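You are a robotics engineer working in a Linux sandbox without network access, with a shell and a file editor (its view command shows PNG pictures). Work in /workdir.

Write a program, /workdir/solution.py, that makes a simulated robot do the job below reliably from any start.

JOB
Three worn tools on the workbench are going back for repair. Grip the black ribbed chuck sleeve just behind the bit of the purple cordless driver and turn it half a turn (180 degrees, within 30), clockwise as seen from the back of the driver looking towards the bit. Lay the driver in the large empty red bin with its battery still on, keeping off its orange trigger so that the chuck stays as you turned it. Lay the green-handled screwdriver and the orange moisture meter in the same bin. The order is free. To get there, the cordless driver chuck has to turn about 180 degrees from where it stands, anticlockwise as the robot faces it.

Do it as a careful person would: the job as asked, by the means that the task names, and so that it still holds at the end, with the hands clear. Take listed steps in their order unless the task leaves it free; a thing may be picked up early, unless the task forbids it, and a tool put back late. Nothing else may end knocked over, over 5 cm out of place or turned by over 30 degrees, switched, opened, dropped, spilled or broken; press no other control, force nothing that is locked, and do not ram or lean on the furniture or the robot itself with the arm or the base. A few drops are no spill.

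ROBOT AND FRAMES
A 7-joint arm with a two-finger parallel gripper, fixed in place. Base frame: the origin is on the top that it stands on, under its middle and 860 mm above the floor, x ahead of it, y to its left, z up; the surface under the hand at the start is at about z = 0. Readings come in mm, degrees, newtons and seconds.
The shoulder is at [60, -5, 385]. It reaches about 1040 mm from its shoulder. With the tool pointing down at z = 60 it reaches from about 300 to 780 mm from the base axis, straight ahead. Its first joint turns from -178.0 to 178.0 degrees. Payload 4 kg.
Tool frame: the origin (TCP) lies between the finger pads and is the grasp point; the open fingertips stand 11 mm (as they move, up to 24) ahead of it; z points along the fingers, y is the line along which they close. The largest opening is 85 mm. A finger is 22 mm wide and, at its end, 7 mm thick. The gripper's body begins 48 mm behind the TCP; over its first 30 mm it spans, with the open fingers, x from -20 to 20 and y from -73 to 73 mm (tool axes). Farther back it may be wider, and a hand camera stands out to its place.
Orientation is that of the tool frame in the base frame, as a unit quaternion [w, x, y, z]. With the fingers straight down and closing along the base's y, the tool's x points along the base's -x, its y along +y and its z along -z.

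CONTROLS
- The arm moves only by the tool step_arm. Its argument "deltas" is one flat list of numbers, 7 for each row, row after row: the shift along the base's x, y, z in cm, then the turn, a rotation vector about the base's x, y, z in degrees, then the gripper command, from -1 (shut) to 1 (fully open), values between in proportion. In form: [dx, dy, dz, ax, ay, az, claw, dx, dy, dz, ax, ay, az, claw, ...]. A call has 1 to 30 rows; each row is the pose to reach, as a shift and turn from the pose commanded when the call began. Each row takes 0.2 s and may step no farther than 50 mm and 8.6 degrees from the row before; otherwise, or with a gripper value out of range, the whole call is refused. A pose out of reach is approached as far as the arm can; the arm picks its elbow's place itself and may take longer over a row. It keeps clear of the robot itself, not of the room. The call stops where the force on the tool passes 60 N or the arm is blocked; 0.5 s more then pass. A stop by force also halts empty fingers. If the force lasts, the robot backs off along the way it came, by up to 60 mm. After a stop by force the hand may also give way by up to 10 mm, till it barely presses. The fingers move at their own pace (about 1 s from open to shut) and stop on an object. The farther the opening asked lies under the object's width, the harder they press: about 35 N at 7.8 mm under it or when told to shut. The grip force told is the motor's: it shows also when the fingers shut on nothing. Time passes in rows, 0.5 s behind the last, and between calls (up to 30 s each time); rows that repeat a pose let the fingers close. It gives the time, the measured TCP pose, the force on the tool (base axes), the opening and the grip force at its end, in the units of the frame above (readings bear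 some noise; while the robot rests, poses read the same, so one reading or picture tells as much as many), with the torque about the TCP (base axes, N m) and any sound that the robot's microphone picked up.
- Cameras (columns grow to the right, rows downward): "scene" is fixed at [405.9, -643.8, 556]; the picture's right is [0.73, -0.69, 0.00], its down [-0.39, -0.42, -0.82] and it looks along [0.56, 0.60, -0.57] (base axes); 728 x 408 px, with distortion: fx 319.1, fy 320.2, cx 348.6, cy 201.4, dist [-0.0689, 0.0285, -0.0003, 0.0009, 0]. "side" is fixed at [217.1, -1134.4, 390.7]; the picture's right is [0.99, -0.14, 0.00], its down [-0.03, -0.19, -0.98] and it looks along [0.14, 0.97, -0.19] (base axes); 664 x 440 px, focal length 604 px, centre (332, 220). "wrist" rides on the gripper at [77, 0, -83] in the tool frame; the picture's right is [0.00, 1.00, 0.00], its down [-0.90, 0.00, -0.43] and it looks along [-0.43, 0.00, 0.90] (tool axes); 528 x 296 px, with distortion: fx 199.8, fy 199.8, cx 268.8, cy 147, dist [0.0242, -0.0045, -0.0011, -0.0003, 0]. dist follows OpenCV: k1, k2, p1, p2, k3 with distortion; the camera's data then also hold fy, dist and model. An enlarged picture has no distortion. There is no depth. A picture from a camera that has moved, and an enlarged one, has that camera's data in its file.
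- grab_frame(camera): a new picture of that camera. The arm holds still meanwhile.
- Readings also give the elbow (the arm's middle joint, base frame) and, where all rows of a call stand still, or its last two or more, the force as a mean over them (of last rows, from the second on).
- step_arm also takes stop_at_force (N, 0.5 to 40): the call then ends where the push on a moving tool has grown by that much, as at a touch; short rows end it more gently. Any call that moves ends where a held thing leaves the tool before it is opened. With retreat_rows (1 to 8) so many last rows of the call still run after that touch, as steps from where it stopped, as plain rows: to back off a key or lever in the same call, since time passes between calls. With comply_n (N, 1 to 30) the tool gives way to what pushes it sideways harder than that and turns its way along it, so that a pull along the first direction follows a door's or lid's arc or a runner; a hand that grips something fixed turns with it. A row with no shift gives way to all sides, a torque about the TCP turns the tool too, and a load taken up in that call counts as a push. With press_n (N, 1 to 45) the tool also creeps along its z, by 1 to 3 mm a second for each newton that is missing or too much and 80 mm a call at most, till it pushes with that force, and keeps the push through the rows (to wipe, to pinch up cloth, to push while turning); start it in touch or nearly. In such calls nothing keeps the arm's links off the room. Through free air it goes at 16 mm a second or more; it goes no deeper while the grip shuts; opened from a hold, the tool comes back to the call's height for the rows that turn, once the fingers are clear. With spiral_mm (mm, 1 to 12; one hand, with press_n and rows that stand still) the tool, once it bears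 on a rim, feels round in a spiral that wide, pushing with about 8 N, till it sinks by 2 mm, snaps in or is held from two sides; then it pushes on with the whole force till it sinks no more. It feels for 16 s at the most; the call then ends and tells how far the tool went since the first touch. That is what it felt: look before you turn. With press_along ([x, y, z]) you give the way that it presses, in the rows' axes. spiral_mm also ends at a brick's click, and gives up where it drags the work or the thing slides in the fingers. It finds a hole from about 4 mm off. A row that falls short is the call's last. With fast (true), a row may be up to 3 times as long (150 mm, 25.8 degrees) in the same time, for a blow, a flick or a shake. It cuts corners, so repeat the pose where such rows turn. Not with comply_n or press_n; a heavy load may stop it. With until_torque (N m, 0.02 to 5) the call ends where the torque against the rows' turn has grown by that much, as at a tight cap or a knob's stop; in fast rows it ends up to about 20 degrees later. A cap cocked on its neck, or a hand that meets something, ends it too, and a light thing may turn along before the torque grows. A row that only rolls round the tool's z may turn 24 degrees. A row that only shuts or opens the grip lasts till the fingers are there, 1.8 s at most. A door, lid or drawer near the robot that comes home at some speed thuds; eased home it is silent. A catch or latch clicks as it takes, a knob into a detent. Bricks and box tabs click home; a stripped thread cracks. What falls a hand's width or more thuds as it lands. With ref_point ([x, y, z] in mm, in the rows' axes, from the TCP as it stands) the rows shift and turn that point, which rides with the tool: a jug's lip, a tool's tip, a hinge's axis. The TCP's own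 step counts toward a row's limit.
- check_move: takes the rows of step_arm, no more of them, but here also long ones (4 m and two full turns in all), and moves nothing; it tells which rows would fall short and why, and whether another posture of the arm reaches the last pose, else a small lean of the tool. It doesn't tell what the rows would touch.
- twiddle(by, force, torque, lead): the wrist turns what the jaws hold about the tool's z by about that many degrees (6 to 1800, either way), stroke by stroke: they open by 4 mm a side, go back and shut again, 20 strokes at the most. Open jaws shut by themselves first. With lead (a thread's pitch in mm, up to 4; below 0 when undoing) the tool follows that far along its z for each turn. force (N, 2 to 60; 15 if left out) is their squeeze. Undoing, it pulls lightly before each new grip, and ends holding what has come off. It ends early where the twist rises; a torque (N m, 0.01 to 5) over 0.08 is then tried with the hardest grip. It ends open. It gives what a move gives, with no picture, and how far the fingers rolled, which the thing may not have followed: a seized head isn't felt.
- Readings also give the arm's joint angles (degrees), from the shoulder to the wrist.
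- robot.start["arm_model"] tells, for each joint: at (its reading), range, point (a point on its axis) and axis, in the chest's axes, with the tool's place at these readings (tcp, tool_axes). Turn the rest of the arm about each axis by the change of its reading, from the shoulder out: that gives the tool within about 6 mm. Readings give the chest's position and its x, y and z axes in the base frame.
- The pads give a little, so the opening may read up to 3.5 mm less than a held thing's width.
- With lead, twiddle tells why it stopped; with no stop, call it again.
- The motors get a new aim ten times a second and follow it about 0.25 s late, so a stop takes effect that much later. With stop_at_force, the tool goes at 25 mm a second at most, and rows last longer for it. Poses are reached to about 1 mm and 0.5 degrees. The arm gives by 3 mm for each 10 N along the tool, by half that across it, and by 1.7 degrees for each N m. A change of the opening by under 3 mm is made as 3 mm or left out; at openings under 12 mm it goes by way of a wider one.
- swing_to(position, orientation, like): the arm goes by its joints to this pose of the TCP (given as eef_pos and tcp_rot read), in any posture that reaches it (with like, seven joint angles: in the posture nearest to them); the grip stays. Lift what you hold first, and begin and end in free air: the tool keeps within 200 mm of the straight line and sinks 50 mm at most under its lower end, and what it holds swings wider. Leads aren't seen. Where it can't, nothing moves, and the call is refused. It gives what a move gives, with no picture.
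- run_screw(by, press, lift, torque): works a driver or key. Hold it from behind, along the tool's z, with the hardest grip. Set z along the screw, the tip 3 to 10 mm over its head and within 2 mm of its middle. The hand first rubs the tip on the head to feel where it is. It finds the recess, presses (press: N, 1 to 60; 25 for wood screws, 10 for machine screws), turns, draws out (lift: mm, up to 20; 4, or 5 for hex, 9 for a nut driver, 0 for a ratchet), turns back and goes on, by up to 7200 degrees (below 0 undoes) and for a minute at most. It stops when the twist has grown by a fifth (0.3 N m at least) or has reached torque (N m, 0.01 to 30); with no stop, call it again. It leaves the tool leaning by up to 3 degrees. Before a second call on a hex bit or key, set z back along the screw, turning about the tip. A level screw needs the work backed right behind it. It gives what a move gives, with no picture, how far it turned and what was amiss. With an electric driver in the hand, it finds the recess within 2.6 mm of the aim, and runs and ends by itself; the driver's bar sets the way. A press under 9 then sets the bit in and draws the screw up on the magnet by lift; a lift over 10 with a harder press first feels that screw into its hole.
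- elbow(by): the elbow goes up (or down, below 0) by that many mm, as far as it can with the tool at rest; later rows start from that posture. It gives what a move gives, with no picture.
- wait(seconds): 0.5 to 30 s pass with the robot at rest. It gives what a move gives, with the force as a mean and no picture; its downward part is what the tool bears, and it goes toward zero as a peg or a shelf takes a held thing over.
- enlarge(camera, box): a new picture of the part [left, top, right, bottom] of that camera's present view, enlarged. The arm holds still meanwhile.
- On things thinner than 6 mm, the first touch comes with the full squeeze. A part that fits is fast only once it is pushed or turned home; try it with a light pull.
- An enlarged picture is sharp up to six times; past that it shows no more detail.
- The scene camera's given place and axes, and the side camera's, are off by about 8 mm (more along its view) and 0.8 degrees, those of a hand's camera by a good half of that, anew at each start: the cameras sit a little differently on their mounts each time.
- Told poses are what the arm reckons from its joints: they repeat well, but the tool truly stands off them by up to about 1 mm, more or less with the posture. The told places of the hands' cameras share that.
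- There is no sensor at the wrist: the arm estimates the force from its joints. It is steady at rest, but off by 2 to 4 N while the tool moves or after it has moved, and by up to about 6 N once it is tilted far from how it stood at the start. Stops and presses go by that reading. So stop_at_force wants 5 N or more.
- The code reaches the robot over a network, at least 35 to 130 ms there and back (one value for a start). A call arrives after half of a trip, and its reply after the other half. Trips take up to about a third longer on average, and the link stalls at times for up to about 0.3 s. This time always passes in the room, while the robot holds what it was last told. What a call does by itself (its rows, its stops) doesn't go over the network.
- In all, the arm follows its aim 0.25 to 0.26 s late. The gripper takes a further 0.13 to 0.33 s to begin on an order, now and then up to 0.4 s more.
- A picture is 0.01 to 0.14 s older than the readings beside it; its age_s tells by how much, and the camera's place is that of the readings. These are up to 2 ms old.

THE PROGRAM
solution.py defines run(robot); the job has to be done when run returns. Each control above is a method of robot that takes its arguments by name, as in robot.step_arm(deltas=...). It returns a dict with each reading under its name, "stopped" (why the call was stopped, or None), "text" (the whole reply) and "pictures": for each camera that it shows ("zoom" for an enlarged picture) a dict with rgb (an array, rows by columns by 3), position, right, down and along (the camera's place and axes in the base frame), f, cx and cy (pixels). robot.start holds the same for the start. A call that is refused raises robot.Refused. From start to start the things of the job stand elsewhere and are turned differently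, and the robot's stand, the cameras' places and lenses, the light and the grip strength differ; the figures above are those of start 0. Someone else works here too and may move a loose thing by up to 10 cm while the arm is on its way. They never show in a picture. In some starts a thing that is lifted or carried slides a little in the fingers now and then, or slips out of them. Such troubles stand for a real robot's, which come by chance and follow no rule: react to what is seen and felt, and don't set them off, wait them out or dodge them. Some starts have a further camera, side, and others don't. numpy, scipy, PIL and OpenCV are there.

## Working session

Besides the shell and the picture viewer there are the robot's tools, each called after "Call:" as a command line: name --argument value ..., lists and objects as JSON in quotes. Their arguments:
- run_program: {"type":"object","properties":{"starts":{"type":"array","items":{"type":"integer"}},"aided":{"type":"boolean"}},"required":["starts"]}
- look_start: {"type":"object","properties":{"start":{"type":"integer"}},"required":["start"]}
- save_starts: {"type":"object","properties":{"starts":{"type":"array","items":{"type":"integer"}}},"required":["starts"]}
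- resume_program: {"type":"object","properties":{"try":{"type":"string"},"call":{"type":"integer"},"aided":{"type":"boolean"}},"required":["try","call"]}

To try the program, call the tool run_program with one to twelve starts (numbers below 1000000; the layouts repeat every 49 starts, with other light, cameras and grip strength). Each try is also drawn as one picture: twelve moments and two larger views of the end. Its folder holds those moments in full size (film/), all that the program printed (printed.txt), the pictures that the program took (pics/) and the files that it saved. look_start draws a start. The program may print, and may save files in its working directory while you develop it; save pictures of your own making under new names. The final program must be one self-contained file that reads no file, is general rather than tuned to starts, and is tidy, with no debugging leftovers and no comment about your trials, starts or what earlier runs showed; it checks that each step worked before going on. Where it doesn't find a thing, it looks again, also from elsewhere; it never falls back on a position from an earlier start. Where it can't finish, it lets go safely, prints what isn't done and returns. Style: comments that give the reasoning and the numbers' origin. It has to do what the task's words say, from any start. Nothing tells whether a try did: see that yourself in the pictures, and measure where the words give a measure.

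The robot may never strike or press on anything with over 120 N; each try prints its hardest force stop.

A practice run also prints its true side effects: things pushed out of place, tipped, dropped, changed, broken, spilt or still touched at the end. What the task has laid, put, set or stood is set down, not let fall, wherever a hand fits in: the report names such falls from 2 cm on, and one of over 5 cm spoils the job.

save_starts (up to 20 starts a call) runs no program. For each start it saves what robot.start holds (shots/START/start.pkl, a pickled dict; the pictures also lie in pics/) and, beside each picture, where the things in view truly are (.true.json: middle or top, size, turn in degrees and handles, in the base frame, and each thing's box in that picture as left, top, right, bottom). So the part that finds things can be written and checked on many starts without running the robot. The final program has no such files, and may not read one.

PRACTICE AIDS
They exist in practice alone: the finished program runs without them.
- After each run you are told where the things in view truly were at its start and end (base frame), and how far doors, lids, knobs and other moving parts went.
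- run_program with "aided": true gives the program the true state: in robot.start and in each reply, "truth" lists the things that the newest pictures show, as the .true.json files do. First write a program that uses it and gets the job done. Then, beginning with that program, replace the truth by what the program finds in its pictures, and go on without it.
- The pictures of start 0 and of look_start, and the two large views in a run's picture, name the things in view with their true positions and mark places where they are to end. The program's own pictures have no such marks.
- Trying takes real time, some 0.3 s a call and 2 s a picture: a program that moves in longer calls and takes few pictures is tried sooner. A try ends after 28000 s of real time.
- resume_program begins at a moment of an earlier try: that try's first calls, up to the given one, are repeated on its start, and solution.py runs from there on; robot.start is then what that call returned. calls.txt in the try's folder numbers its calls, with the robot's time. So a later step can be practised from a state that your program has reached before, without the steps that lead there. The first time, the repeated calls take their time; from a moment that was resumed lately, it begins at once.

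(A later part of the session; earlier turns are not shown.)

```bash
cd /workdir && wc -l src/*.py && cat dev/mk.sh && cat src/i_job.py
```

```text
  142 src/a_geometry.py
  119 src/b_view.py
   45 src/c_models.py
  200 src/d_fit.py
  202 src/e_map.py
  196 src/f_arm.py
  122 src/g_room.py
  385 src/h_plan.py
  541 src/i_job.py
 1952 total
#!/bin/bash
cd /workdir; if [ "$1" = final ]; then cat src/0_head.py src/[a-z]_*.py > solution.py; else cat src/[a-z]_*.py dev/wrap.py > solution.py; fi; python3 -m py_compile solution.py && rm -rf __pycache__ && wc -l solution.py


# ------------------------------------------------------------------------------------------
# The job
# ------------------------------------------------------------------------------------------

TOOLS = LIGHT + ("driver",)
HALF_TURN = 180
WORST = -20         # the map draws furniture some 15 mm too large, so guarded moves may try down to this
# The battery is only a push fit, and a slide that judders tugs it off.  So the driver creeps, at
# 1.5 to 3 mm/s, and is steadied: pressed down at its chuck, or relieved at its handle, by about 4 N.
# In mm a row, and mm above the height at which it was gripped:
SLIDES = {"by the chuck": (0.3, -2), "by the handle": (0.4, 3), "in the bin": (0.6, 0.5), "without it": (10, 0.5)}
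SLIP = {"driver": 30, "meter": 16, "screwdriver": 14}      # how far a thing can sag in the hand and not fall
# The camera's height for a close look, which has the whole thing in the picture, and its middle.
CLOSE_LOOK = {"bin": (420, (0, 0, 0)), "driver": (340, (45, 10, 0)),
              "meter": (300, (0, 0, 0)), "screwdriver": (300, (50, 0, 0))}


class Stuck(Exception):
    """The job cannot be finished."""


class Job:
    """Each step is chosen from where the things are seen to lie, so a step that fails, or a thing
    that is moved or slips, just leads to another look and another step."""

    def __init__(self, robot):
        self.arm = Arm(robot)
        self.first_view = self.arm.view(robot.start["pictures"]["wrist"])
        self.poses, self.bench, self.lookouts = {}, None, []
        self.fresh = set()          # the things looked at since the hand was last among them
        self.doubted = {}           # poses that a look from just above did not bear out
        self.put_in = set()         # the things that the hand has set down in the bin
        self.turned = 0.0           # how far the chuck has been turned
        self.home = None            # where the bin stood before it was pulled
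        self.work_place = self.packing = self.planned_from = self.ready_at = None
        self.most_burden = MOST_BURDEN
        self.unsure = set()         # the things that a mishap may have shifted or left askew
        self.taken_from = {}        # where each thing was last lifted
        self.held = self.shut_at = self.chosen = self.touched = None
        self.setbacks = collections.Counter()        # how often each grip has gone wrong

    @property
    def room(self):
        return Room(self.bench, dict(self.poses), [], self.setbacks)

    # ---- Looking -------------------------------------------------------------------------

    def view_from(self, way, out, side=0):
        self.arm.travel(*camera_over(SHOULDER + out * heading(way), 470, side))
        return self.arm.look()

    def view_over(self, name, aside=(0, 0, 0)):
        """A close picture, with the thing a little above its middle, away from the fingers.
        Nearer in, the wrist goes beside the camera: behind it, it would be straight, or cramped."""
        height, middle = CLOSE_LOOK[name]
        spot = placed(middle, self.poses[name]) + aside
        way = bearing(spot - SHOULDER)
        bend = posture(*camera_over(spot - 0.12 * height * heading(way), height))[5]
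        side = 0 if bend > 18 else np.copysign(80, wrap(attitude(self.arm.R)[0] - way))
        self.arm.travel(*camera_over(spot - 0.12 * height * heading(way + side), height, side))
        return self.arm.look()

    def locate(self, name, views, least_seen=0.6):
        """The thing's pose in these pictures, or None."""
        last = self.poses.get(name)
        if name != "bin":
            return find(views, name, self.height_of(name), last, least_seen)
        pose = find([self.behind_tools(view) for view in views], name, 0, last, least_seen / 2)
        if pose is not None and last is not None and abs(wrap(pose[2] - last[2])) > 90:
            pose = compose(pose, (0, 0, 180))            # it looks the same both ways round
        return pose

    def glimpse(self, name, view):
        """The same for a picture from so near that it shows only a part of the thing, which is
        therefore only looked for about where it should be."""
        view = self.behind_tools(view) if name == "bin" else view
        score, pose = settle([view], name, raised(self.poses[name], self.height_of(name)), 0.015)
        return pose[:3] if score > LIKELY else None

    def behind_tools(self, view):
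        return view.behind([placed(part, self.poses[tool]) + self.height_of(tool) * Z
                            for tool in TOOLS if tool in self.poses for part in SOLIDS[tool]])

    def height_of(self, name):
        if self.held and self.held.name == name:
            return max(self.arm.p[2] - self.held.tool((0, 0, 0))[0][2], 0)
        return self.room.base(name) if {name, "bin"} <= set(self.poses) else 0

    def survey(self):
        """Find the four things and map the bench between them."""
        arm, views = self.arm, [self.first_view]
        start = bearing(arm.p - SHOULDER)
        arm.swing(*camera_over(SHOULDER + 620 * heading(start), 470))
        for aside in (0, -35, 35, -70, 70, -105, 105):           # a picture spans some 80 degrees
            views.append(self.view_from(np.clip(start + aside, -165, 165), 620))
            learn_wood(arm.camera, views)
            self.find_missing(views[-2:], ("bin", "driver"))
            if len(self.poses) == 2:
                break
        else:
            raise Stuck("the bin and the driver were not both seen")
        # Three arcs over the bench between the two; each spot is then in several pictures.
        ways = [bearing(pose - SHOULDER) for pose in self.poses.values()]
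        arc = np.linspace(min(ways) - 20, max(ways) + 22, 7)
        self.lookouts = ([(way, 750, 0) for way in arc[::2]] + [(way, 520, 0) for way in arc[-2::-2]]
                         + [(way, 330, -80) for way in arc[::2]])
        views += [self.view_from(*lookout) for lookout in self.lookouts]
        learn_wood(arm.camera, views)
        calibrate(arm.camera, views)
        self.find_missing(views[1:], LIGHT)
        for name in ("screwdriver", "meter", "driver", "bin"):
            views.append(self.inspect(name))
        self.bench = Bench(views[1:], self.poses)

    def find_missing(self, views, names):
        for name in names:
            pose = None if name in self.poses else self.locate(name, views)
            if pose is not None:
                self.poses[name] = pose

    def search(self, name):
        """Look all over the bench for a thing, beginning where it was last."""
        ways = [lookout[0] for lookout in self.lookouts]
        last = self.poses.get(name, SHOULDER + 500 * heading(np.mean(ways)))
        near = sorted(self.lookouts, key=lambda l: np.linalg.norm((SHOULDER + l[1] * heading(l[0]) - last)[:2]))
        wider = [(way, out, 0) for way in (min(ways) - 30, max(ways) + 30) for out in (450, 720)]
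        for lookout in near + wider:
            pose = self.locate(name, [self.view_from(*lookout)], 0.45)
            if pose is not None:
                return pose
        raise Stuck(f"the {name} is nowhere to be seen")

    def inspect(self, name):
        """Measure a thing's pose from straight above, and note what else has moved nearby."""
        if name not in self.poses:
            self.poses[name] = self.search(name)
        for _ in range(3):
            view = self.view_over(name)
            self.notice(view, name)
            pose = self.locate(name, [view])
            well_placed = pose is not None and apart(pose, self.poses[name], 0) < 60
            self.poses[name] = self.search(name) if pose is None else pose
            if well_placed:
                break
        self.fresh.add(name)
        return view

    def notice(self, view, subject):
        """Update the other things that this picture shows well.  It shows those in the bin from
        above; from the side only a real move, not a few mm, can be told."""
        for name in (*TOOLS, "bin"):
            if name == subject or name not in self.poses:
                continue
            if tally(view, name, raised(self.poses[name], self.height_of(name)))[2] > 0.8:
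                pose = self.locate(name, [view])
                within = subject == "bin" and self.room.in_bin(name)
                if pose is None:
                    self.fresh.discard(name)
                elif within or apart(pose, self.poses[name]) > 20:
                    self.poses[name] = pose
                    (self.fresh.add if within else self.fresh.discard)(name)

    # ---- Handling ------------------------------------------------------------------------

    def approach(self, grasp):
        """Bring the open fingers round the thing, after a last look from just above it.
        Returns the pose that they went for.

        That look shows only part of the thing.  If it differs from the look from higher up, the
        thing may just have been moved; if it does so again at the same pose, the fuller look holds."""
        arm, name, base = self.arm, grasp.name, self.room.base(grasp.name)
        pose, self.chosen = self.poses[name], grasp.kind()
        self.fresh.clear()
        p, R = grasp.reach(pose, base)
        arm.opening = grasp.opening
        arm.travel(p + grasp.hover * Z, R)
        seen = self.glimpse(name, arm.look())
        if seen is not None and apart(*(compose(at, (*grasp.spot[:2], 0)) for at in (pose, seen)), 50) < 12:
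            pose = seen
        elif name not in self.doubted or apart(self.doubted[name], pose) > 8:
            self.doubted[name] = pose
            raise Trouble(f"the {name} does not show under the hand as it should")
        p, R = grasp.reach(pose, base)
        arm.move([(p + grasp.hover * Z, R)], 10)
        self.close_in(grasp, p, R)
        return pose

    def close_in(self, grasp, p, R):
        """The last stretch.  A finger that lands on something folds, which changes the gap."""
        self.touched = grasp.name
        self.fresh.clear()
        if self.arm.descend(p, R) or abs(self.arm.gap - grasp.opening) > 3.5:
            raise Trouble(f"a finger met something beside the {grasp.name}")

    def shut(self, grasp):
        self.held, self.shut_at = grasp, self.arm.R
        self.arm.grip(0)
        self.check_hold()

    def holding(self):
        """Whether the gap is the held thing's width, give or take the pads' 3.5 mm and a taper."""
        return self.held is not None and abs(self.arm.gap - self.held.width) < min(6, 0.6 * self.held.width + 1)

    def check_hold(self):
        if not self.holding():
            raise Trouble(f"the fingers are {self.arm.gap:.0f} mm apart, which is not the {self.held.name}")

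    def check_battery(self):
        """Without its battery the driver would hang askew in the hand, so it is left lying."""
        if self.arm.popped:
            raise Stuck("the battery was heard coming off the driver")

    def release(self, opening):
        """Open the fingers.  Whatever the hand has rolled while it held the chuck, the chuck has too."""
        if self.holding() and self.held.on_chuck():
            self.turned += rotvec(self.arm.R @ self.shut_at.T) @ heading(self.poses["driver"][2])
        self.held = None
        self.arm.grip(opening)

    def follow(self, poses, step, guard=None):
        """Move with the held thing, and keep its pose up to date; the bin takes its contents along."""
        name, room = self.held.name, self.room
        try:
            self.arm.move(poses, step, guard)
        finally:
            self.poses[name] = self.held.thing(self.arm.p, self.arm.R)
            for tool in TOOLS:
                if name == "bin" and room.in_bin(tool):
                    self.poses[tool] = compose(self.poses[name], compose(inverse(room.poses[name]), room.poses[tool]))
        self.check_hold()

    def slide(self, way):
        """Slide the held thing through these poses.  Friction makes 5 N on the driver and 10 N on
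        the full bin, so a push of 25 N means that something is in the way."""
        name, room = self.held.name, self.room
        step, lift = SLIDES["by the chuck" if self.held.on_chuck() else "by the handle" if name == "driver"
                            else "in the bin" if name == "bin" and room.in_bin("driver") else "without it"]
        fine = [blend(a, b, share) for a, b in zip(way, way[1:])
                for share in np.linspace(0, 1, int(apart(a, b) / 30) + 2)[1:]]
        if fine:
            self.follow([self.held.reach(pose, room.base(name) + lift) for pose in way[:1] + fine], step, guard=25)

    def look_in_hand(self):
        """See how the thing sits between the fingers, where it may have slid.  Returns the picture."""
        arm, view, name = self.arm, self.arm.look(), self.held.name
        seen = find_in_hand(view, name, raised(self.poses[name], self.height_of(name)), arm.p, arm.R)
        if seen is not None and apart(seen, self.poses[name]) < 50:
            self.held = self.held.as_seen(seen, arm.p, arm.R)
            self.poses[name] = self.held.thing(arm.p, arm.R)
        return view

    def fly(self, target):
        """Lift the held thing and take it over the target: 14 mm above or 42 beside all that it
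        passes, even should it slip down the pads on the way, but no higher, since it might fall."""
        grasp, room = self.held, self.room
        limit = self.most_burden if grasp.name == "driver" else np.inf
        self.check_battery()
        p, R = grasp.tool(target)
        level, lifts = p[2], np.arange(10, 180, 4)
        path = [drawn_in(*pose, limit) for pose in route((at_height(self.arm.p, level), self.arm.R), (p, R))]
        needed = []
        for p, R in path:
            points = np.vstack([hand_at(p, R, grasp.width), placed(skin_of(grasp.name), grasp.thing(p, R))])
            clear = room.clearance(points + lifts[:, None, None] * Z, grasp.name)
            needed.append(lifts[np.argmax(np.minimum(clear, 42))])
        heights = level + SLIP[grasp.name] + ndimage.maximum_filter1d(needed, 3)
        if self.arm.p[2] < level + 15:
            self.follow([(at_height(self.arm.p, level + 20), self.arm.R)], 8)
            if self.arm.p[2] < level + 12:
                self.most_burden -= 1
                raise Trouble(f"the arm cannot lift the {grasp.name} this far out")
        path = [drawn_in(at_height(p, z), R, limit) for (p, R), z in zip(path, heights)]
        try:
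            self.follow([(at_height(self.arm.p, heights[0]), self.arm.R)] + path, 18)
        except Trouble:
            if not (self.holding() and self.arm.twisted()):
                raise
            self.arm.swing(*path[-1])
            self.follow(path[-1:], 18)

    def lower(self, target):
        """Set the held thing down, feeling for the touch.  A touch too early to come from a slip
        is an obstacle, such as the bin's rim."""
        arm, name = self.arm, self.held.name
        p, R = self.held.tool(target, self.room.floor(target))
        self.follow([(at_height(p, arm.p[2]), R)], 10)
        touched = arm.descend(p + 10 * Z, R)
        if touched and arm.p[2] > p[2] + SLIP[name] + 12:
            raise Trouble(f"the {name} met something {arm.p[2] - p[2]:.0f} mm above its place")
        self.check_hold()
        # The driver's 16 N have to pass to the floor; a light thing only has to touch.
        depth, guard = (6, 12 if touched else 25) if name == "driver" else (1.5, 7)
        arm.attempt([(p - depth * Z, R)], 3, guard)

    def carry(self, move):
        """Take a thing that lies flat to the move's target."""
        grasp, name = move.grasp, move.grasp.name
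        self.poses[name] = self.approach(grasp)
        self.shut(grasp)
        self.look_in_hand()
        self.slide([self.poses[name]] + move.way[1:])
        self.taken_from[name] = self.poses[name]
        self.deliver(move.target)

    def right(self, move):
        """The same for one that lies askew: it is lifted clear of the bin's rim and levelled."""
        grasp, pose = move.grasp, move.way[0]
        p, R = grasp.tool(pose)
        self.chosen, self.arm.opening = grasp.kind(), grasp.opening
        self.arm.travel(p - (grasp.hover + 15) * R[:, 2], R)
        self.close_in(grasp, p, R)
        self.shut(grasp)
        p = p + (BIN_RIM + SLIP[grasp.name] - placed(skin_of(grasp.name), pose)[:, 2].min()) * Z
        self.follow([(p, R), drawn_in(p, grasp.tool(pose[:3])[1])], 8)
        self.look_in_hand()
        self.deliver(move.target)

    def deliver(self, target):
        """Lay the held thing at the target.  If something is amiss on the way, it goes back."""
        name, bound_for_bin = self.held.name, self.room.floor(target) > 0
        self.put_in.discard(name)
        try:
            self.fly(target)
            view = self.look_in_hand()
            if bound_for_bin:
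                seen = self.glimpse("bin", view)
                if seen is None or apart(seen, self.poses["bin"]) > 25:
                    raise Trouble("the bin is no longer where it was")
            self.lower(target)
        except Trouble:
            if self.holding() and self.height_of(name) > 12 and name in self.taken_from:
                self.fly(self.taken_from[name])
                self.lower(self.taken_from[name])
            raise
        self.release(self.held.width + 14)
        self.arm.rise(CRUISE)
        if bound_for_bin:
            self.put_in.add(name)
        self.unsure.discard(name)
        self.inspect("bin" if bound_for_bin else name)

    def drag(self, move):
        """Slide the bin by a wall, or the driver by its chuck."""
        grasp, name = move.grasp, move.grasp.name
        self.approach(grasp)
        if name == "bin" and self.home is None:
            self.home = self.poses[name]
        self.shut(grasp.as_seen(raised(self.poses[name], self.height_of(name)), self.arm.p, self.arm.R))
        self.slide(move.way)
        self.release(grasp.opening)
        self.inspect(name)

    def let_go(self):
        """Set down what is still held, right where it is, and get the hand clear."""
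        arm, grasp = self.arm, self.held
        if self.holding() and self.height_of(grasp.name) > 6:
            arm.attempt([(arm.p - self.height_of(grasp.name) * Z, arm.R)], 8, guard=14)
        if grasp:
            self.release(max(grasp.width + 14, arm.gap + 10))
        self.fresh.clear()
        if arm.p[2] < CRUISE:
            arm.attempt([drawn_in(at_height(arm.p, 130 if arm.p[2] < 130 else CRUISE), arm.R)], 20)

    # ---- The steps -----------------------------------------------------------------------

    @staticmethod
    def possible(move, what):
        if move.score < WORST:
            raise Trouble(f"there is no room to {what}")
        return move

    def examine(self, name):
        """After a mishap a tool may lean on the bin's wall or on another tool.  If so, it is laid
        in its slot, or else back where it came from."""
        if name != "bin":
            across = 110 * heading(bearing(self.poses[name] - SHOULDER) + 90)
            views = [self.view_over(name, aside) for aside in (across, -across, np.cross(Z, across))]
            pose = find_askew(views, name, raised(self.poses[name], self.height_of(name)))
            if pose is not None:
                targets = slots_for(name, self.poses["bin"], self.packing) if self.next_in(name) else []
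                targets += [self.taken_from[name]] if name in self.taken_from else []
                self.right(self.possible(plan_righting(self.room, name, pose, targets, self.most_burden), f"right the {name}"))
        self.unsure.discard(name)

    def fetch_bin(self):
        """Pull the bin to where it can be filled, or first clear its way of one thing."""
        room, pose = self.room, self.poses["bin"]
        if self.planned_from is None or apart(pose, self.planned_from) > 15:
            _, self.work_place, packing = plan_work_place(
                room, [self.packing] if self.put_in else PACKINGS, self.most_burden)
            if packing is None:
                raise Stuck("there is no place where the arm can fill the bin")
            self.packing, self.planned_from = packing, pose
        for name in in_the_way(room, self.work_place):
            if name not in self.fresh:
                self.inspect(name)
            else:
                self.carry(self.possible(plan_parking(room, name, self.work_place, self.packing), f"move the {name}"))
            return
        if apart(self.planned_from, self.work_place) > 1:
            self.drag(self.possible(plan_bin_slide(room, self.work_place), "grip the bin"))
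        if apart(self.poses["bin"], self.work_place) < 25:
            self.ready_at = self.poses["bin"]

    def lay_light(self, name):
        """Lay it in its slot; if no one grip serves at both ends, set it down in between."""
        room = self.room
        move = plan_carry(room, name, slots_for(name, room.poses["bin"], self.packing))
        if move.score < GOOD - 3:
            detour = plan_parking(room, name, room.poses["bin"], self.packing)
            move = detour if detour.score > move.score + 4 else move
        self.carry(self.possible(move, f"grip the {name}"))

    def fetch_driver(self):
        self.drag(self.possible(plan_drag(self.room), "pull the driver nearer"))

    def turn_chuck(self):
        """Grip the sleeve from above and roll the hand about its axis, stroke by stroke."""
        score, grasp, limits = plan_strokes(self.room)
        self.possible(Move(score, grasp, None, None), "turn the chuck")
        pose = self.poses["driver"] = self.approach(grasp)
        at = 0

        def roll_to(degrees):
            self.arm.move([rolled(grasp, pose, a) for a in np.linspace(at, degrees, 7)[1:]], 16, guard=25)
            return degrees

        for left in range(int((abs(HALF_TURN - self.turned) - 3) / (limits[1] - limits[0])) + 1, 0, -1):
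            by = (HALF_TURN - self.turned) / left
            at = roll_to((sum(limits) - by) / 2)
            self.shut(grasp)
            at = roll_to(at + by)
            self.check_hold()
            self.release(grasp.opening)
        roll_to(0)
        self.inspect("driver")

    def lay_driver(self):
        room = self.room
        slot = roomiest(room, "driver", compose(room.poses["bin"], self.packing["driver"]), 3, 3, 2, 2)
        move = plan_carry(room, "driver", [slot], self.most_burden)
        if move.score < 0:
            self.ready_at = self.planned_from = None         # another place for the bin may help
        self.carry(self.possible(move, "lift the driver"))

    def return_bin(self):
        """Push the bin back.  Up to 20 mm short of where it stood keeps it off its neighbours."""
        room = self.room
        yaw = room.poses["bin"][2] if abs(wrap(room.poses["bin"][2] - self.home[2])) < 10 else self.home[2]
        aim = np.r_[self.home[:2], yaw] - 6 * heading(bearing(self.home - SHOULDER))
        end = roomiest(room, "bin", aim, 5, 2, skip=[name for name in TOOLS if room.in_bin(name)])
        self.drag(self.possible(plan_bin_slide(room, end), "push the bin back"))

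    # ---- What is done, and what comes next -----------------------------------------------

    def laid(self, name):
        """Whether the thing has been set down in the bin, leaving room for those still to come."""
        room = self.room
        if name not in self.put_in or not room.in_bin(name):
            return False
        points = placed(skin_of(name), room.poses[name]) + BIN_FLOOR * Z
        return all(room.distance(points, other, compose(room.poses["bin"], self.packing[other])) > 2
                   for other in TOOLS if not room.in_bin(other))

    def bin_is_ready(self):
        return self.ready_at is not None and apart(self.poses["bin"], self.ready_at) < 20

    def next_in(self, name):
        """Whether all is ready for this thing to go into the bin."""
        return (self.bin_is_ready() and all(self.laid(other) for other in TOOLS[:TOOLS.index(name)])
                and (name != "driver" or abs(self.turned - HALF_TURN) <= 10))

    def bin_is_home(self):
        """Within 50 mm and 30 degrees of where it stood, less what a look may be off."""
        return self.home is None or (apart(self.home, self.poses["bin"], 0) < 35
                                     and abs(wrap(self.home[2] - self.poses["bin"][2])) < 20)

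    def next_step(self):
        """The thing to look at first and the step to take; or None, when all is done."""
        self.check_battery()
        if self.unsure:
            name = min(self.unsure)                          # the bin first
            return name, functools.partial(self.examine, name)
        waiting = [name for name in TOOLS if not self.laid(name)]
        if not waiting:
            return None if self.bin_is_home() else ("bin", self.return_bin)
        if not self.bin_is_ready():
            return "bin", self.fetch_bin
        if waiting[0] in LIGHT:
            return waiting[0], functools.partial(self.lay_light, waiting[0])
        if radius(self.poses["driver"]) > HANDY:
            return "driver", self.fetch_driver
        return "driver", self.turn_chuck if abs(self.turned - HALF_TURN) > 10 else self.lay_driver

    def work(self, next_step, most_steps, most_troubles):
        for _ in range(most_steps):
            step, self.chosen, self.touched = next_step(), None, None
            if step is None:
                return
            try:
                if step[0] in self.fresh:
                    step[1]()
                else:
                    self.inspect(step[0])
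            except (Trouble, self.arm.robot.Refused) as trouble:
                print(f"Looking again: {trouble}.")
                self.let_go()
                self.setbacks[self.chosen] += 1
                if self.touched:
                    self.unsure |= {self.touched, "bin"}
                most_troubles -= 1
                if most_troubles < 0:
                    raise Stuck("too many steps went wrong") from trouble
        raise Stuck("the steps brought no progress")

    def undone(self):
        left = [f"the {name} is not laid in the bin" for name in TOOLS
                if name not in self.put_in or not self.room.in_bin(name)]
        if abs(self.turned - HALF_TURN) > 10:
            left.append(f"the chuck is turned by {self.turned:.0f} of {HALF_TURN} degrees")
        if self.arm.popped:
            left.append("the battery is off")
        if not self.bin_is_home():
            left.append("the bin is not back in its place")
        return left


def run(robot):
    job = Job(robot)
    try:
        job.survey()
        job.work(job.next_step, 70, 14)
    except (Stuck, Trouble, robot.Refused) as reason:
        print(f"Giving up: {reason}.")
        with contextlib.suppress(Stuck, Trouble, robot.Refused):
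            job.let_go()
            job.work(lambda: None if job.bin_is_home() else ("bin", job.return_bin), 6, 2)
    left = job.undone()
    print("Not done: " + "; ".join(left) + "." if left else "Done: the chuck is turned and all three tools lie in the bin.")
```

```bash
cd /workdir && cat src/f_arm.py src/g_room.py
```

```text
# ------------------------------------------------------------------------------------------
# The arm
# ------------------------------------------------------------------------------------------

UPPER_ARM, FOREARM, WRIST_TO_TCP = 420.8, 314.4, 309.5      # from the arm model's joint axes
LONGEST = 720       # shoulder to wrist: the elbow is still bent by 23 degrees
NEAREST = 255       # wrist to first axis: the elbow is still short of its stop
MOST_BURDEN = 33.7  # N m: the shoulder gives way at about 35
CRUISE = 200        # the hand passes over all that stands on the bench (up to 120 high)
LOOKOUT = 360       # ... and over its back wall (305), before anything is known


def wrist_of(p, R):
    return p - WRIST_TO_TCP * R[:, 2]


def posture(p, R):
    """Joint angles for this tool pose, with the elbow straight up."""
    reach = wrist_of(p, R) - SHOULDER
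    span = np.linalg.norm(reach)

    def corner(a, b, opposite):
        return np.degrees(np.arccos(np.clip((a * a + b * b - opposite ** 2) / (2 * a * b), -1, 1)))

    elbow = 180 - corner(UPPER_ARM, FOREARM, span)
    shoulder = np.degrees(np.arccos(reach[2] / span)) - corner(UPPER_ARM, span, FOREARM)
    M = (turn(Z, bearing(reach)) @ turn(Y, shoulder + elbow)).T @ R * (-1, -1, 1)
    twist, bend, spin = -bearing(M[:, 2]), np.degrees(np.arccos(min(M[2, 2], 1))), -bearing(M[2] * (-1, 1, 1))
    if abs(twist) > 90:                                      # the wrist bends the other way
        twist, bend, spin = wrap(twist + 180), -bend, wrap(spin + 180)
    return np.array([bearing(reach), shoulder, 0, elbow, twist, bend, spin])


def burden(p, R):
    """The shoulder's torque with the driver in the hand.  The arm weighs like 19.4 N at the elbow,
    as much at the wrist and 10 N at the TCP; the driver adds 16 N."""
    way, shoulder = posture(p, R)[:2]
    elbow_out = UPPER_ARM * np.sin(np.radians(shoulder))
    return (19.4 * (elbow_out + radius(wrist_of(p, R))) + 26 * (p - SHOULDER) @ heading(way)) / 1000


def too_far(p, R):
    return np.linalg.norm(wrist_of(p, R) - SHOULDER) > LONGEST


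def within_reach(p, R):
    """Whether the arm gets there with some 20 degrees to spare in its last joint."""
    if too_far(p, R) or radius(wrist_of(p, R)) < NEAREST:
        return False
    joints = posture(p, R)
    return max(abs(joints[6]), abs(wrap(attitude(R)[0] - joints[0]))) < 152


def drawn_in(p, R, most_burden=np.inf):
    """The pose, moved straight towards or away from the arm as far as reach and load demand."""
    wrist = wrist_of(p, R)
    outward = heading(bearing(wrist - SHOULDER))
    p = p + max(NEAREST - radius(wrist), 0) * outward
    while (too_far(p, R) or burden(p, R) > most_burden) and radius(wrist_of(p, R)) > NEAREST:
        p = p - 2 * outward
    return p, R


def attitude(R):
    """The azimuth, lean and roll for which hand() gives this orientation."""
    return (bearing((-R[1, 1], R[0, 1])), np.degrees(np.arctan2(R[2, 0], -R[2, 2])),
            -np.degrees(np.arcsin(R[2, 1])))


def route(start, end):
    """Tool poses about 25 mm apart that go evenly in the wrist's bearing and radius and in the
    hand's attitude to that bearing, so that the last joint never winds up."""
    def polar(p, R):
        way = bearing(wrist_of(p, R) - SHOULDER)
        azimuth, lean, roll = attitude(R)
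        return np.array([way, radius(wrist_of(p, R)), p[2], wrap(azimuth - way), lean, roll])

    a, b = polar(*start), polar(*end)
    count = int(max(abs(b - a) * (10, 1, 1, 3, 5, 5)) / 25) + 2      # mm of motion for each unit
    poses = []
    for way, out, height, azimuth, lean, roll in np.linspace(a, b, count):
        R = hand(way + azimuth, lean, roll)
        x, y, _ = SHOULDER + out * heading(way) + WRIST_TO_TCP * R[:, 2]
        poses.append((np.array([x, y, height]), R))
    return poses


def at_height(p, height):
    return np.array([p[0], p[1], height])


def camera_over(spot, height, side=0):
    """The tool pose that holds the camera over this spot, looking straight down, with the top of
    its picture turned by `side` degrees from straight outward."""
    R = hand(bearing(spot - SHOULDER[:len(spot)]) + side, 25.5)      # its tilt on the hand
    return drawn_in(at_height(spot, height) - R @ (77, 0, -83), R)


class Arm:
    """The robot's controls.  Rows are worked out from the measured pose, which takes up any sag."""

    def __init__(self, robot):
        self.robot, self.camera = robot, Camera()
        self.opening = 85.0
        self.popped = False         # the sound of a push fit coming apart
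        self.read(robot.start)

    def read(self, reply):
        self.p, self.R = np.array(reply["eef_pos"], float), from_quaternion(reply["tcp_rot"])
        self.gap, self.joints = reply["finger_gap"], np.array(reply["joint angles"], float)
        self.popped |= any("heard" in line and "pop" in line for line in reply.get("text", "").splitlines())

    def claw(self):
        return float(np.clip(self.opening / 42.5 - 1, -1, 1))

    def attempt(self, poses, step=40.0, guard=None):
        """Go straight through these tool poses, `step` mm a row, or till the push has grown by
        `guard` N.  Returns why the arm stopped short, or None."""
        rows, (p0, R0) = [], (self.p, self.R)
        for p, R in poses:
            swing = rotvec(R @ R0.T)
            # Turns are slowed in step with shifts, since a degree moves the wrist by 5 mm.
            count = int(max(np.linalg.norm(p - p0) / step, np.linalg.norm(swing) / min(step / 3, 8.4))) + 1
            rows += [(p0 + (p - p0) * k / count, from_rotvec(swing * k / count) @ R0)
                     for k in range(1, count + 1)]
            p0, R0 = p, R
        rows.append(rows[-1])
        options, (p0, R0) = {"stop_at_force": guard} if guard else {}, (self.p, self.R)
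        for first in range(0, len(rows), 30):
            batch = rows[first:first + 30]
            deltas = [np.r_[(p - p0) / 10, rotvec(R @ R0.T), self.claw()] for p, R in batch]
            reply = self.robot.step_arm(deltas=np.ravel(deltas).tolist(), **options)
            self.read(reply)
            if reply["stopped"] or "out of reach" in reply["text"]:
                return reply["stopped"] or "the pose was out of reach"
            p0, R0 = batch[-1]
        return None

    def move(self, poses, step=40.0, guard=None):
        why = self.attempt(poses, step, guard)
        if why:
            raise Trouble(f"the arm stopped at {self.p.round()}: {why}")

    def descend(self, p, R):
        """Go down to this pose, or till a touch; returns whether it was stopped.  The joints'
        friction can feign 10 N as the arm turns back, so a first stop is tried a little harder."""
        return all(self.attempt([(p, R)], 10, guard) for guard in (9, 15))

    def twisted(self):
        """Whether the wrist has flipped over, as it may where it is straight, or the elbow has swung
        far out.  Either soon brings a joint to its stop."""
        return max(abs(self.joints - posture(self.p, self.R))[[2, 6]] / (70, 100)) > 1

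    def rise(self, height):
        """Straight up while the hand may be among things, and only then inward if reach demands.
        Should a joint meet its stop, it will do to have got well above them."""
        if self.p[2] < height - 5:
            low = [drawn_in(at_height(self.p, 130), self.R)] if self.p[2] < 130 < height else []
            why = self.attempt(low + [drawn_in(at_height(self.p, height), self.R)], 30)
            if why and self.p[2] < 170:
                raise Trouble(f"the hand cannot rise: {why}")

    def swing(self, p, R):
        """Go by the joints into the elbow-up posture.  Such a move may sink by 50 mm."""
        self.rise(LOOKOUT)
        p, R = drawn_in(at_height(p, max(p[2], LOOKOUT)), R)
        try:
            self.read(self.robot.swing_to(position=p.tolist(), like=posture(p, R).tolist(),
                                          orientation=np.roll(Rotation.from_matrix(R).as_quat(), 1).tolist()))
        except self.robot.Refused:
            self.move([drawn_in(*pose) for pose in route((self.p, self.R), (p, R))])

    def travel(self, p, R):
        """Take the empty hand over everything to this pose."""
        self.rise(CRUISE)
        over = drawn_in(at_height(p, max(p[2], CRUISE)), R)
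        way = [drawn_in(*pose) for pose in route((self.p, self.R), over)[1:]]
        if self.twisted() or self.attempt(way, 45) or self.twisted():
            self.swing(*over)
            self.move([over])
        if p[2] < CRUISE:
            self.move([drawn_in(p, R)], 25)

    def grip(self, opening):
        """Move the fingers alone; returns the gap at which they end."""
        self.opening = opening
        self.read(self.robot.step_arm(deltas=[0, 0, 0, 0, 0, 0, self.claw()] * 4))
        return self.gap

    def view(self, picture):
        return View(self.camera, picture, self.p, self.R, self.gap)

    def look(self):
        return self.view(self.robot.grab_frame(camera="wrist")["pictures"]["wrist"])


# ------------------------------------------------------------------------------------------
# Clearance
# ------------------------------------------------------------------------------------------

FAR = 60.0      # no clearance counts for more than this
STEEP = 3       # heights are known better than places, so a gap above or below counts thrice

SOLIDS = {name: [part for _, part in model] for name, model in MODELS.items()}
SOLIDS["bin's outline"] = SOLIDS["bin"]
SOLIDS["bin"] = [wall * (side, side, 1) for side in (1, -1) for wall in (
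    box((BIN_HALF[0] - BIN_WALL, BIN_HALF[0]), (-BIN_HALF[1], BIN_HALF[1]), (0, BIN_RIM)),
    box((-BIN_HALF[0], BIN_HALF[0]), (BIN_HALF[1] - BIN_WALL, BIN_HALF[1]), (0, BIN_RIM)))]

# Behind the palm, in the tool frame: the round wrist, the camera, a block opposite, a second camera.
HAND_BODY = [rod((-78, 0, 0, 42), (-310, 0, 0, 46))[:, ::-1], box((36, 98), (-16, 16), (-125, -78)),
             box((-58, -36), (-20, 20), (-120, -80)), box((30, 82), (-46, 46), (-168, -143))]


def skin(parts, spacing):
    """Points about this far apart on the edges and diagonals of convex parts."""
    points = list(parts)
    for part in parts:
        for corners in ConvexHull(part).simplices:
            for a, b in itertools.combinations(part[corners], 2):
                points.append(np.linspace(a, b, int(np.linalg.norm(b - a) / spacing) + 2))
    points = np.vstack(points)
    return points[np.unique(points // (0.7 * spacing), axis=0, return_index=True)[1]]


@functools.cache
def skin_of(name):
    return skin(SOLIDS[name], {"meter": 7, "screwdriver": 8}.get(name, 14))


@functools.cache
def hand_skin(gap):
    return np.vstack([skin(finger_parts(gap), 8), skin(HAND_BODY, 16)])


def hand_at(p, R, gap):
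    return hand_skin(round(gap)) @ R.T + p


class Field:
    """The distance from a solid (negative inside), which is given as levels by rows by columns
    of cells, the first of them at `low`."""

    def __init__(self, solid, low, cell):
        def depth(mask):
            return np.minimum(cv2.distanceTransform(mask.astype(np.uint8), cv2.DIST_L2, 5), FAR) * cell

        self.low, self.cell = low, cell
        self.values = np.array([np.minimum(depth(~layer) - depth(layer) - cell / 2, FAR) for layer in solid])
        for values in (self.values, self.values[::-1]):
            for beyond, layer in zip(values, values[1:]):
                np.minimum(layer, np.maximum(beyond, -cell) + STEEP * cell, out=layer)

    def __call__(self, points):
        cells = ((points - self.low) / self.cell + 0.5).astype(int)
        return self.values.take(np.ravel_multi_index(np.moveaxis(cells, -1, 0)[::-1], self.values.shape, "clip"))


@functools.cache
def field_of(name, cell=2):
    corners = np.vstack(SOLIDS[name])
    low, high = at_height(corners.min(0) - FAR - 4, 0), corners.max(0) + (FAR + 4, FAR + 4, FAR / STEEP + 6)
    solid = np.zeros(((high - low) // cell).astype(int)[::-1], bool)
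    for part in SOLIDS[name]:
        first, last = (((bound - low) // cell).astype(int) for bound in (part.min(0), part.max(0) + 2 * cell))
        cells = np.mgrid[tuple(map(slice, first, last))].reshape(3, -1).T
        faces = ConvexHull(part).equations
        inside = np.all((low + cells * cell) @ faces[:, :3].T + faces[:, 3] < 0.5, 1)
        solid[tuple(cells[inside].T[::-1])] = True
    return Field(solid, low, cell)


@functools.lru_cache(1)
def furniture(bench):
    return Field(np.arange(0, 400, CELL)[:, None, None] < bench.height, bench.low, CELL)


class Room(collections.namedtuple("Room", "bench poses reserved setbacks")):
    """The bench with the things of the job at given poses: as they are, or as they will be."""

    def having(self, poses):
        return self._replace(poses={**self.poses, **poses})

    def reserving(self, solids):
        """With more (name, pose) pairs to keep clear of."""
        return self._replace(reserved=self.reserved + solids)

    def floor(self, pose):
        """The height of what a thing at this pose lies on."""
        inside = np.all(abs(compose(inverse(self.poses["bin"]), pose)[:2]) < BIN_HALF)
        return BIN_FLOOR * inside

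    def base(self, name, pose=None):
        return 0 if name.startswith("bin") else self.floor(self.poses[name] if pose is None else pose)

    def in_bin(self, name):
        """Whether all of the thing lies within the bin's outline."""
        points = placed(skin_of(name), compose(inverse(self.poses["bin"]), self.poses[name]))
        return bool(np.all(abs(points[:, :2]) < BIN_HALF + 3))

    def distance(self, points, name, pose):
        local = placed(points, inverse(pose)) - self.base(name, pose) * Z
        return field_of(name)(local).min(-1)

    def clearance(self, points, *skip):
        """The least distance of each set of points from the furniture and the things not skipped."""
        least = furniture(self.bench)(points).min(-1)
        for name, pose in [item for item in self.poses.items() if item[0] not in skip] + self.reserved:
            least = np.minimum(least, self.distance(points, name, pose))
        return least

    def room_for(self, name, poses, *skip, lift=0):
        """The clearance that the thing would have at each of these poses."""
        points = skin_of(name) + (self.base(name, poses[0]) + lift) * Z
        return np.concatenate([self.clearance(np.array([placed(points, pose) for pose in poses[k:k + 200]]), name, *skip)
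                               for k in range(0, len(poses), 200)])
```

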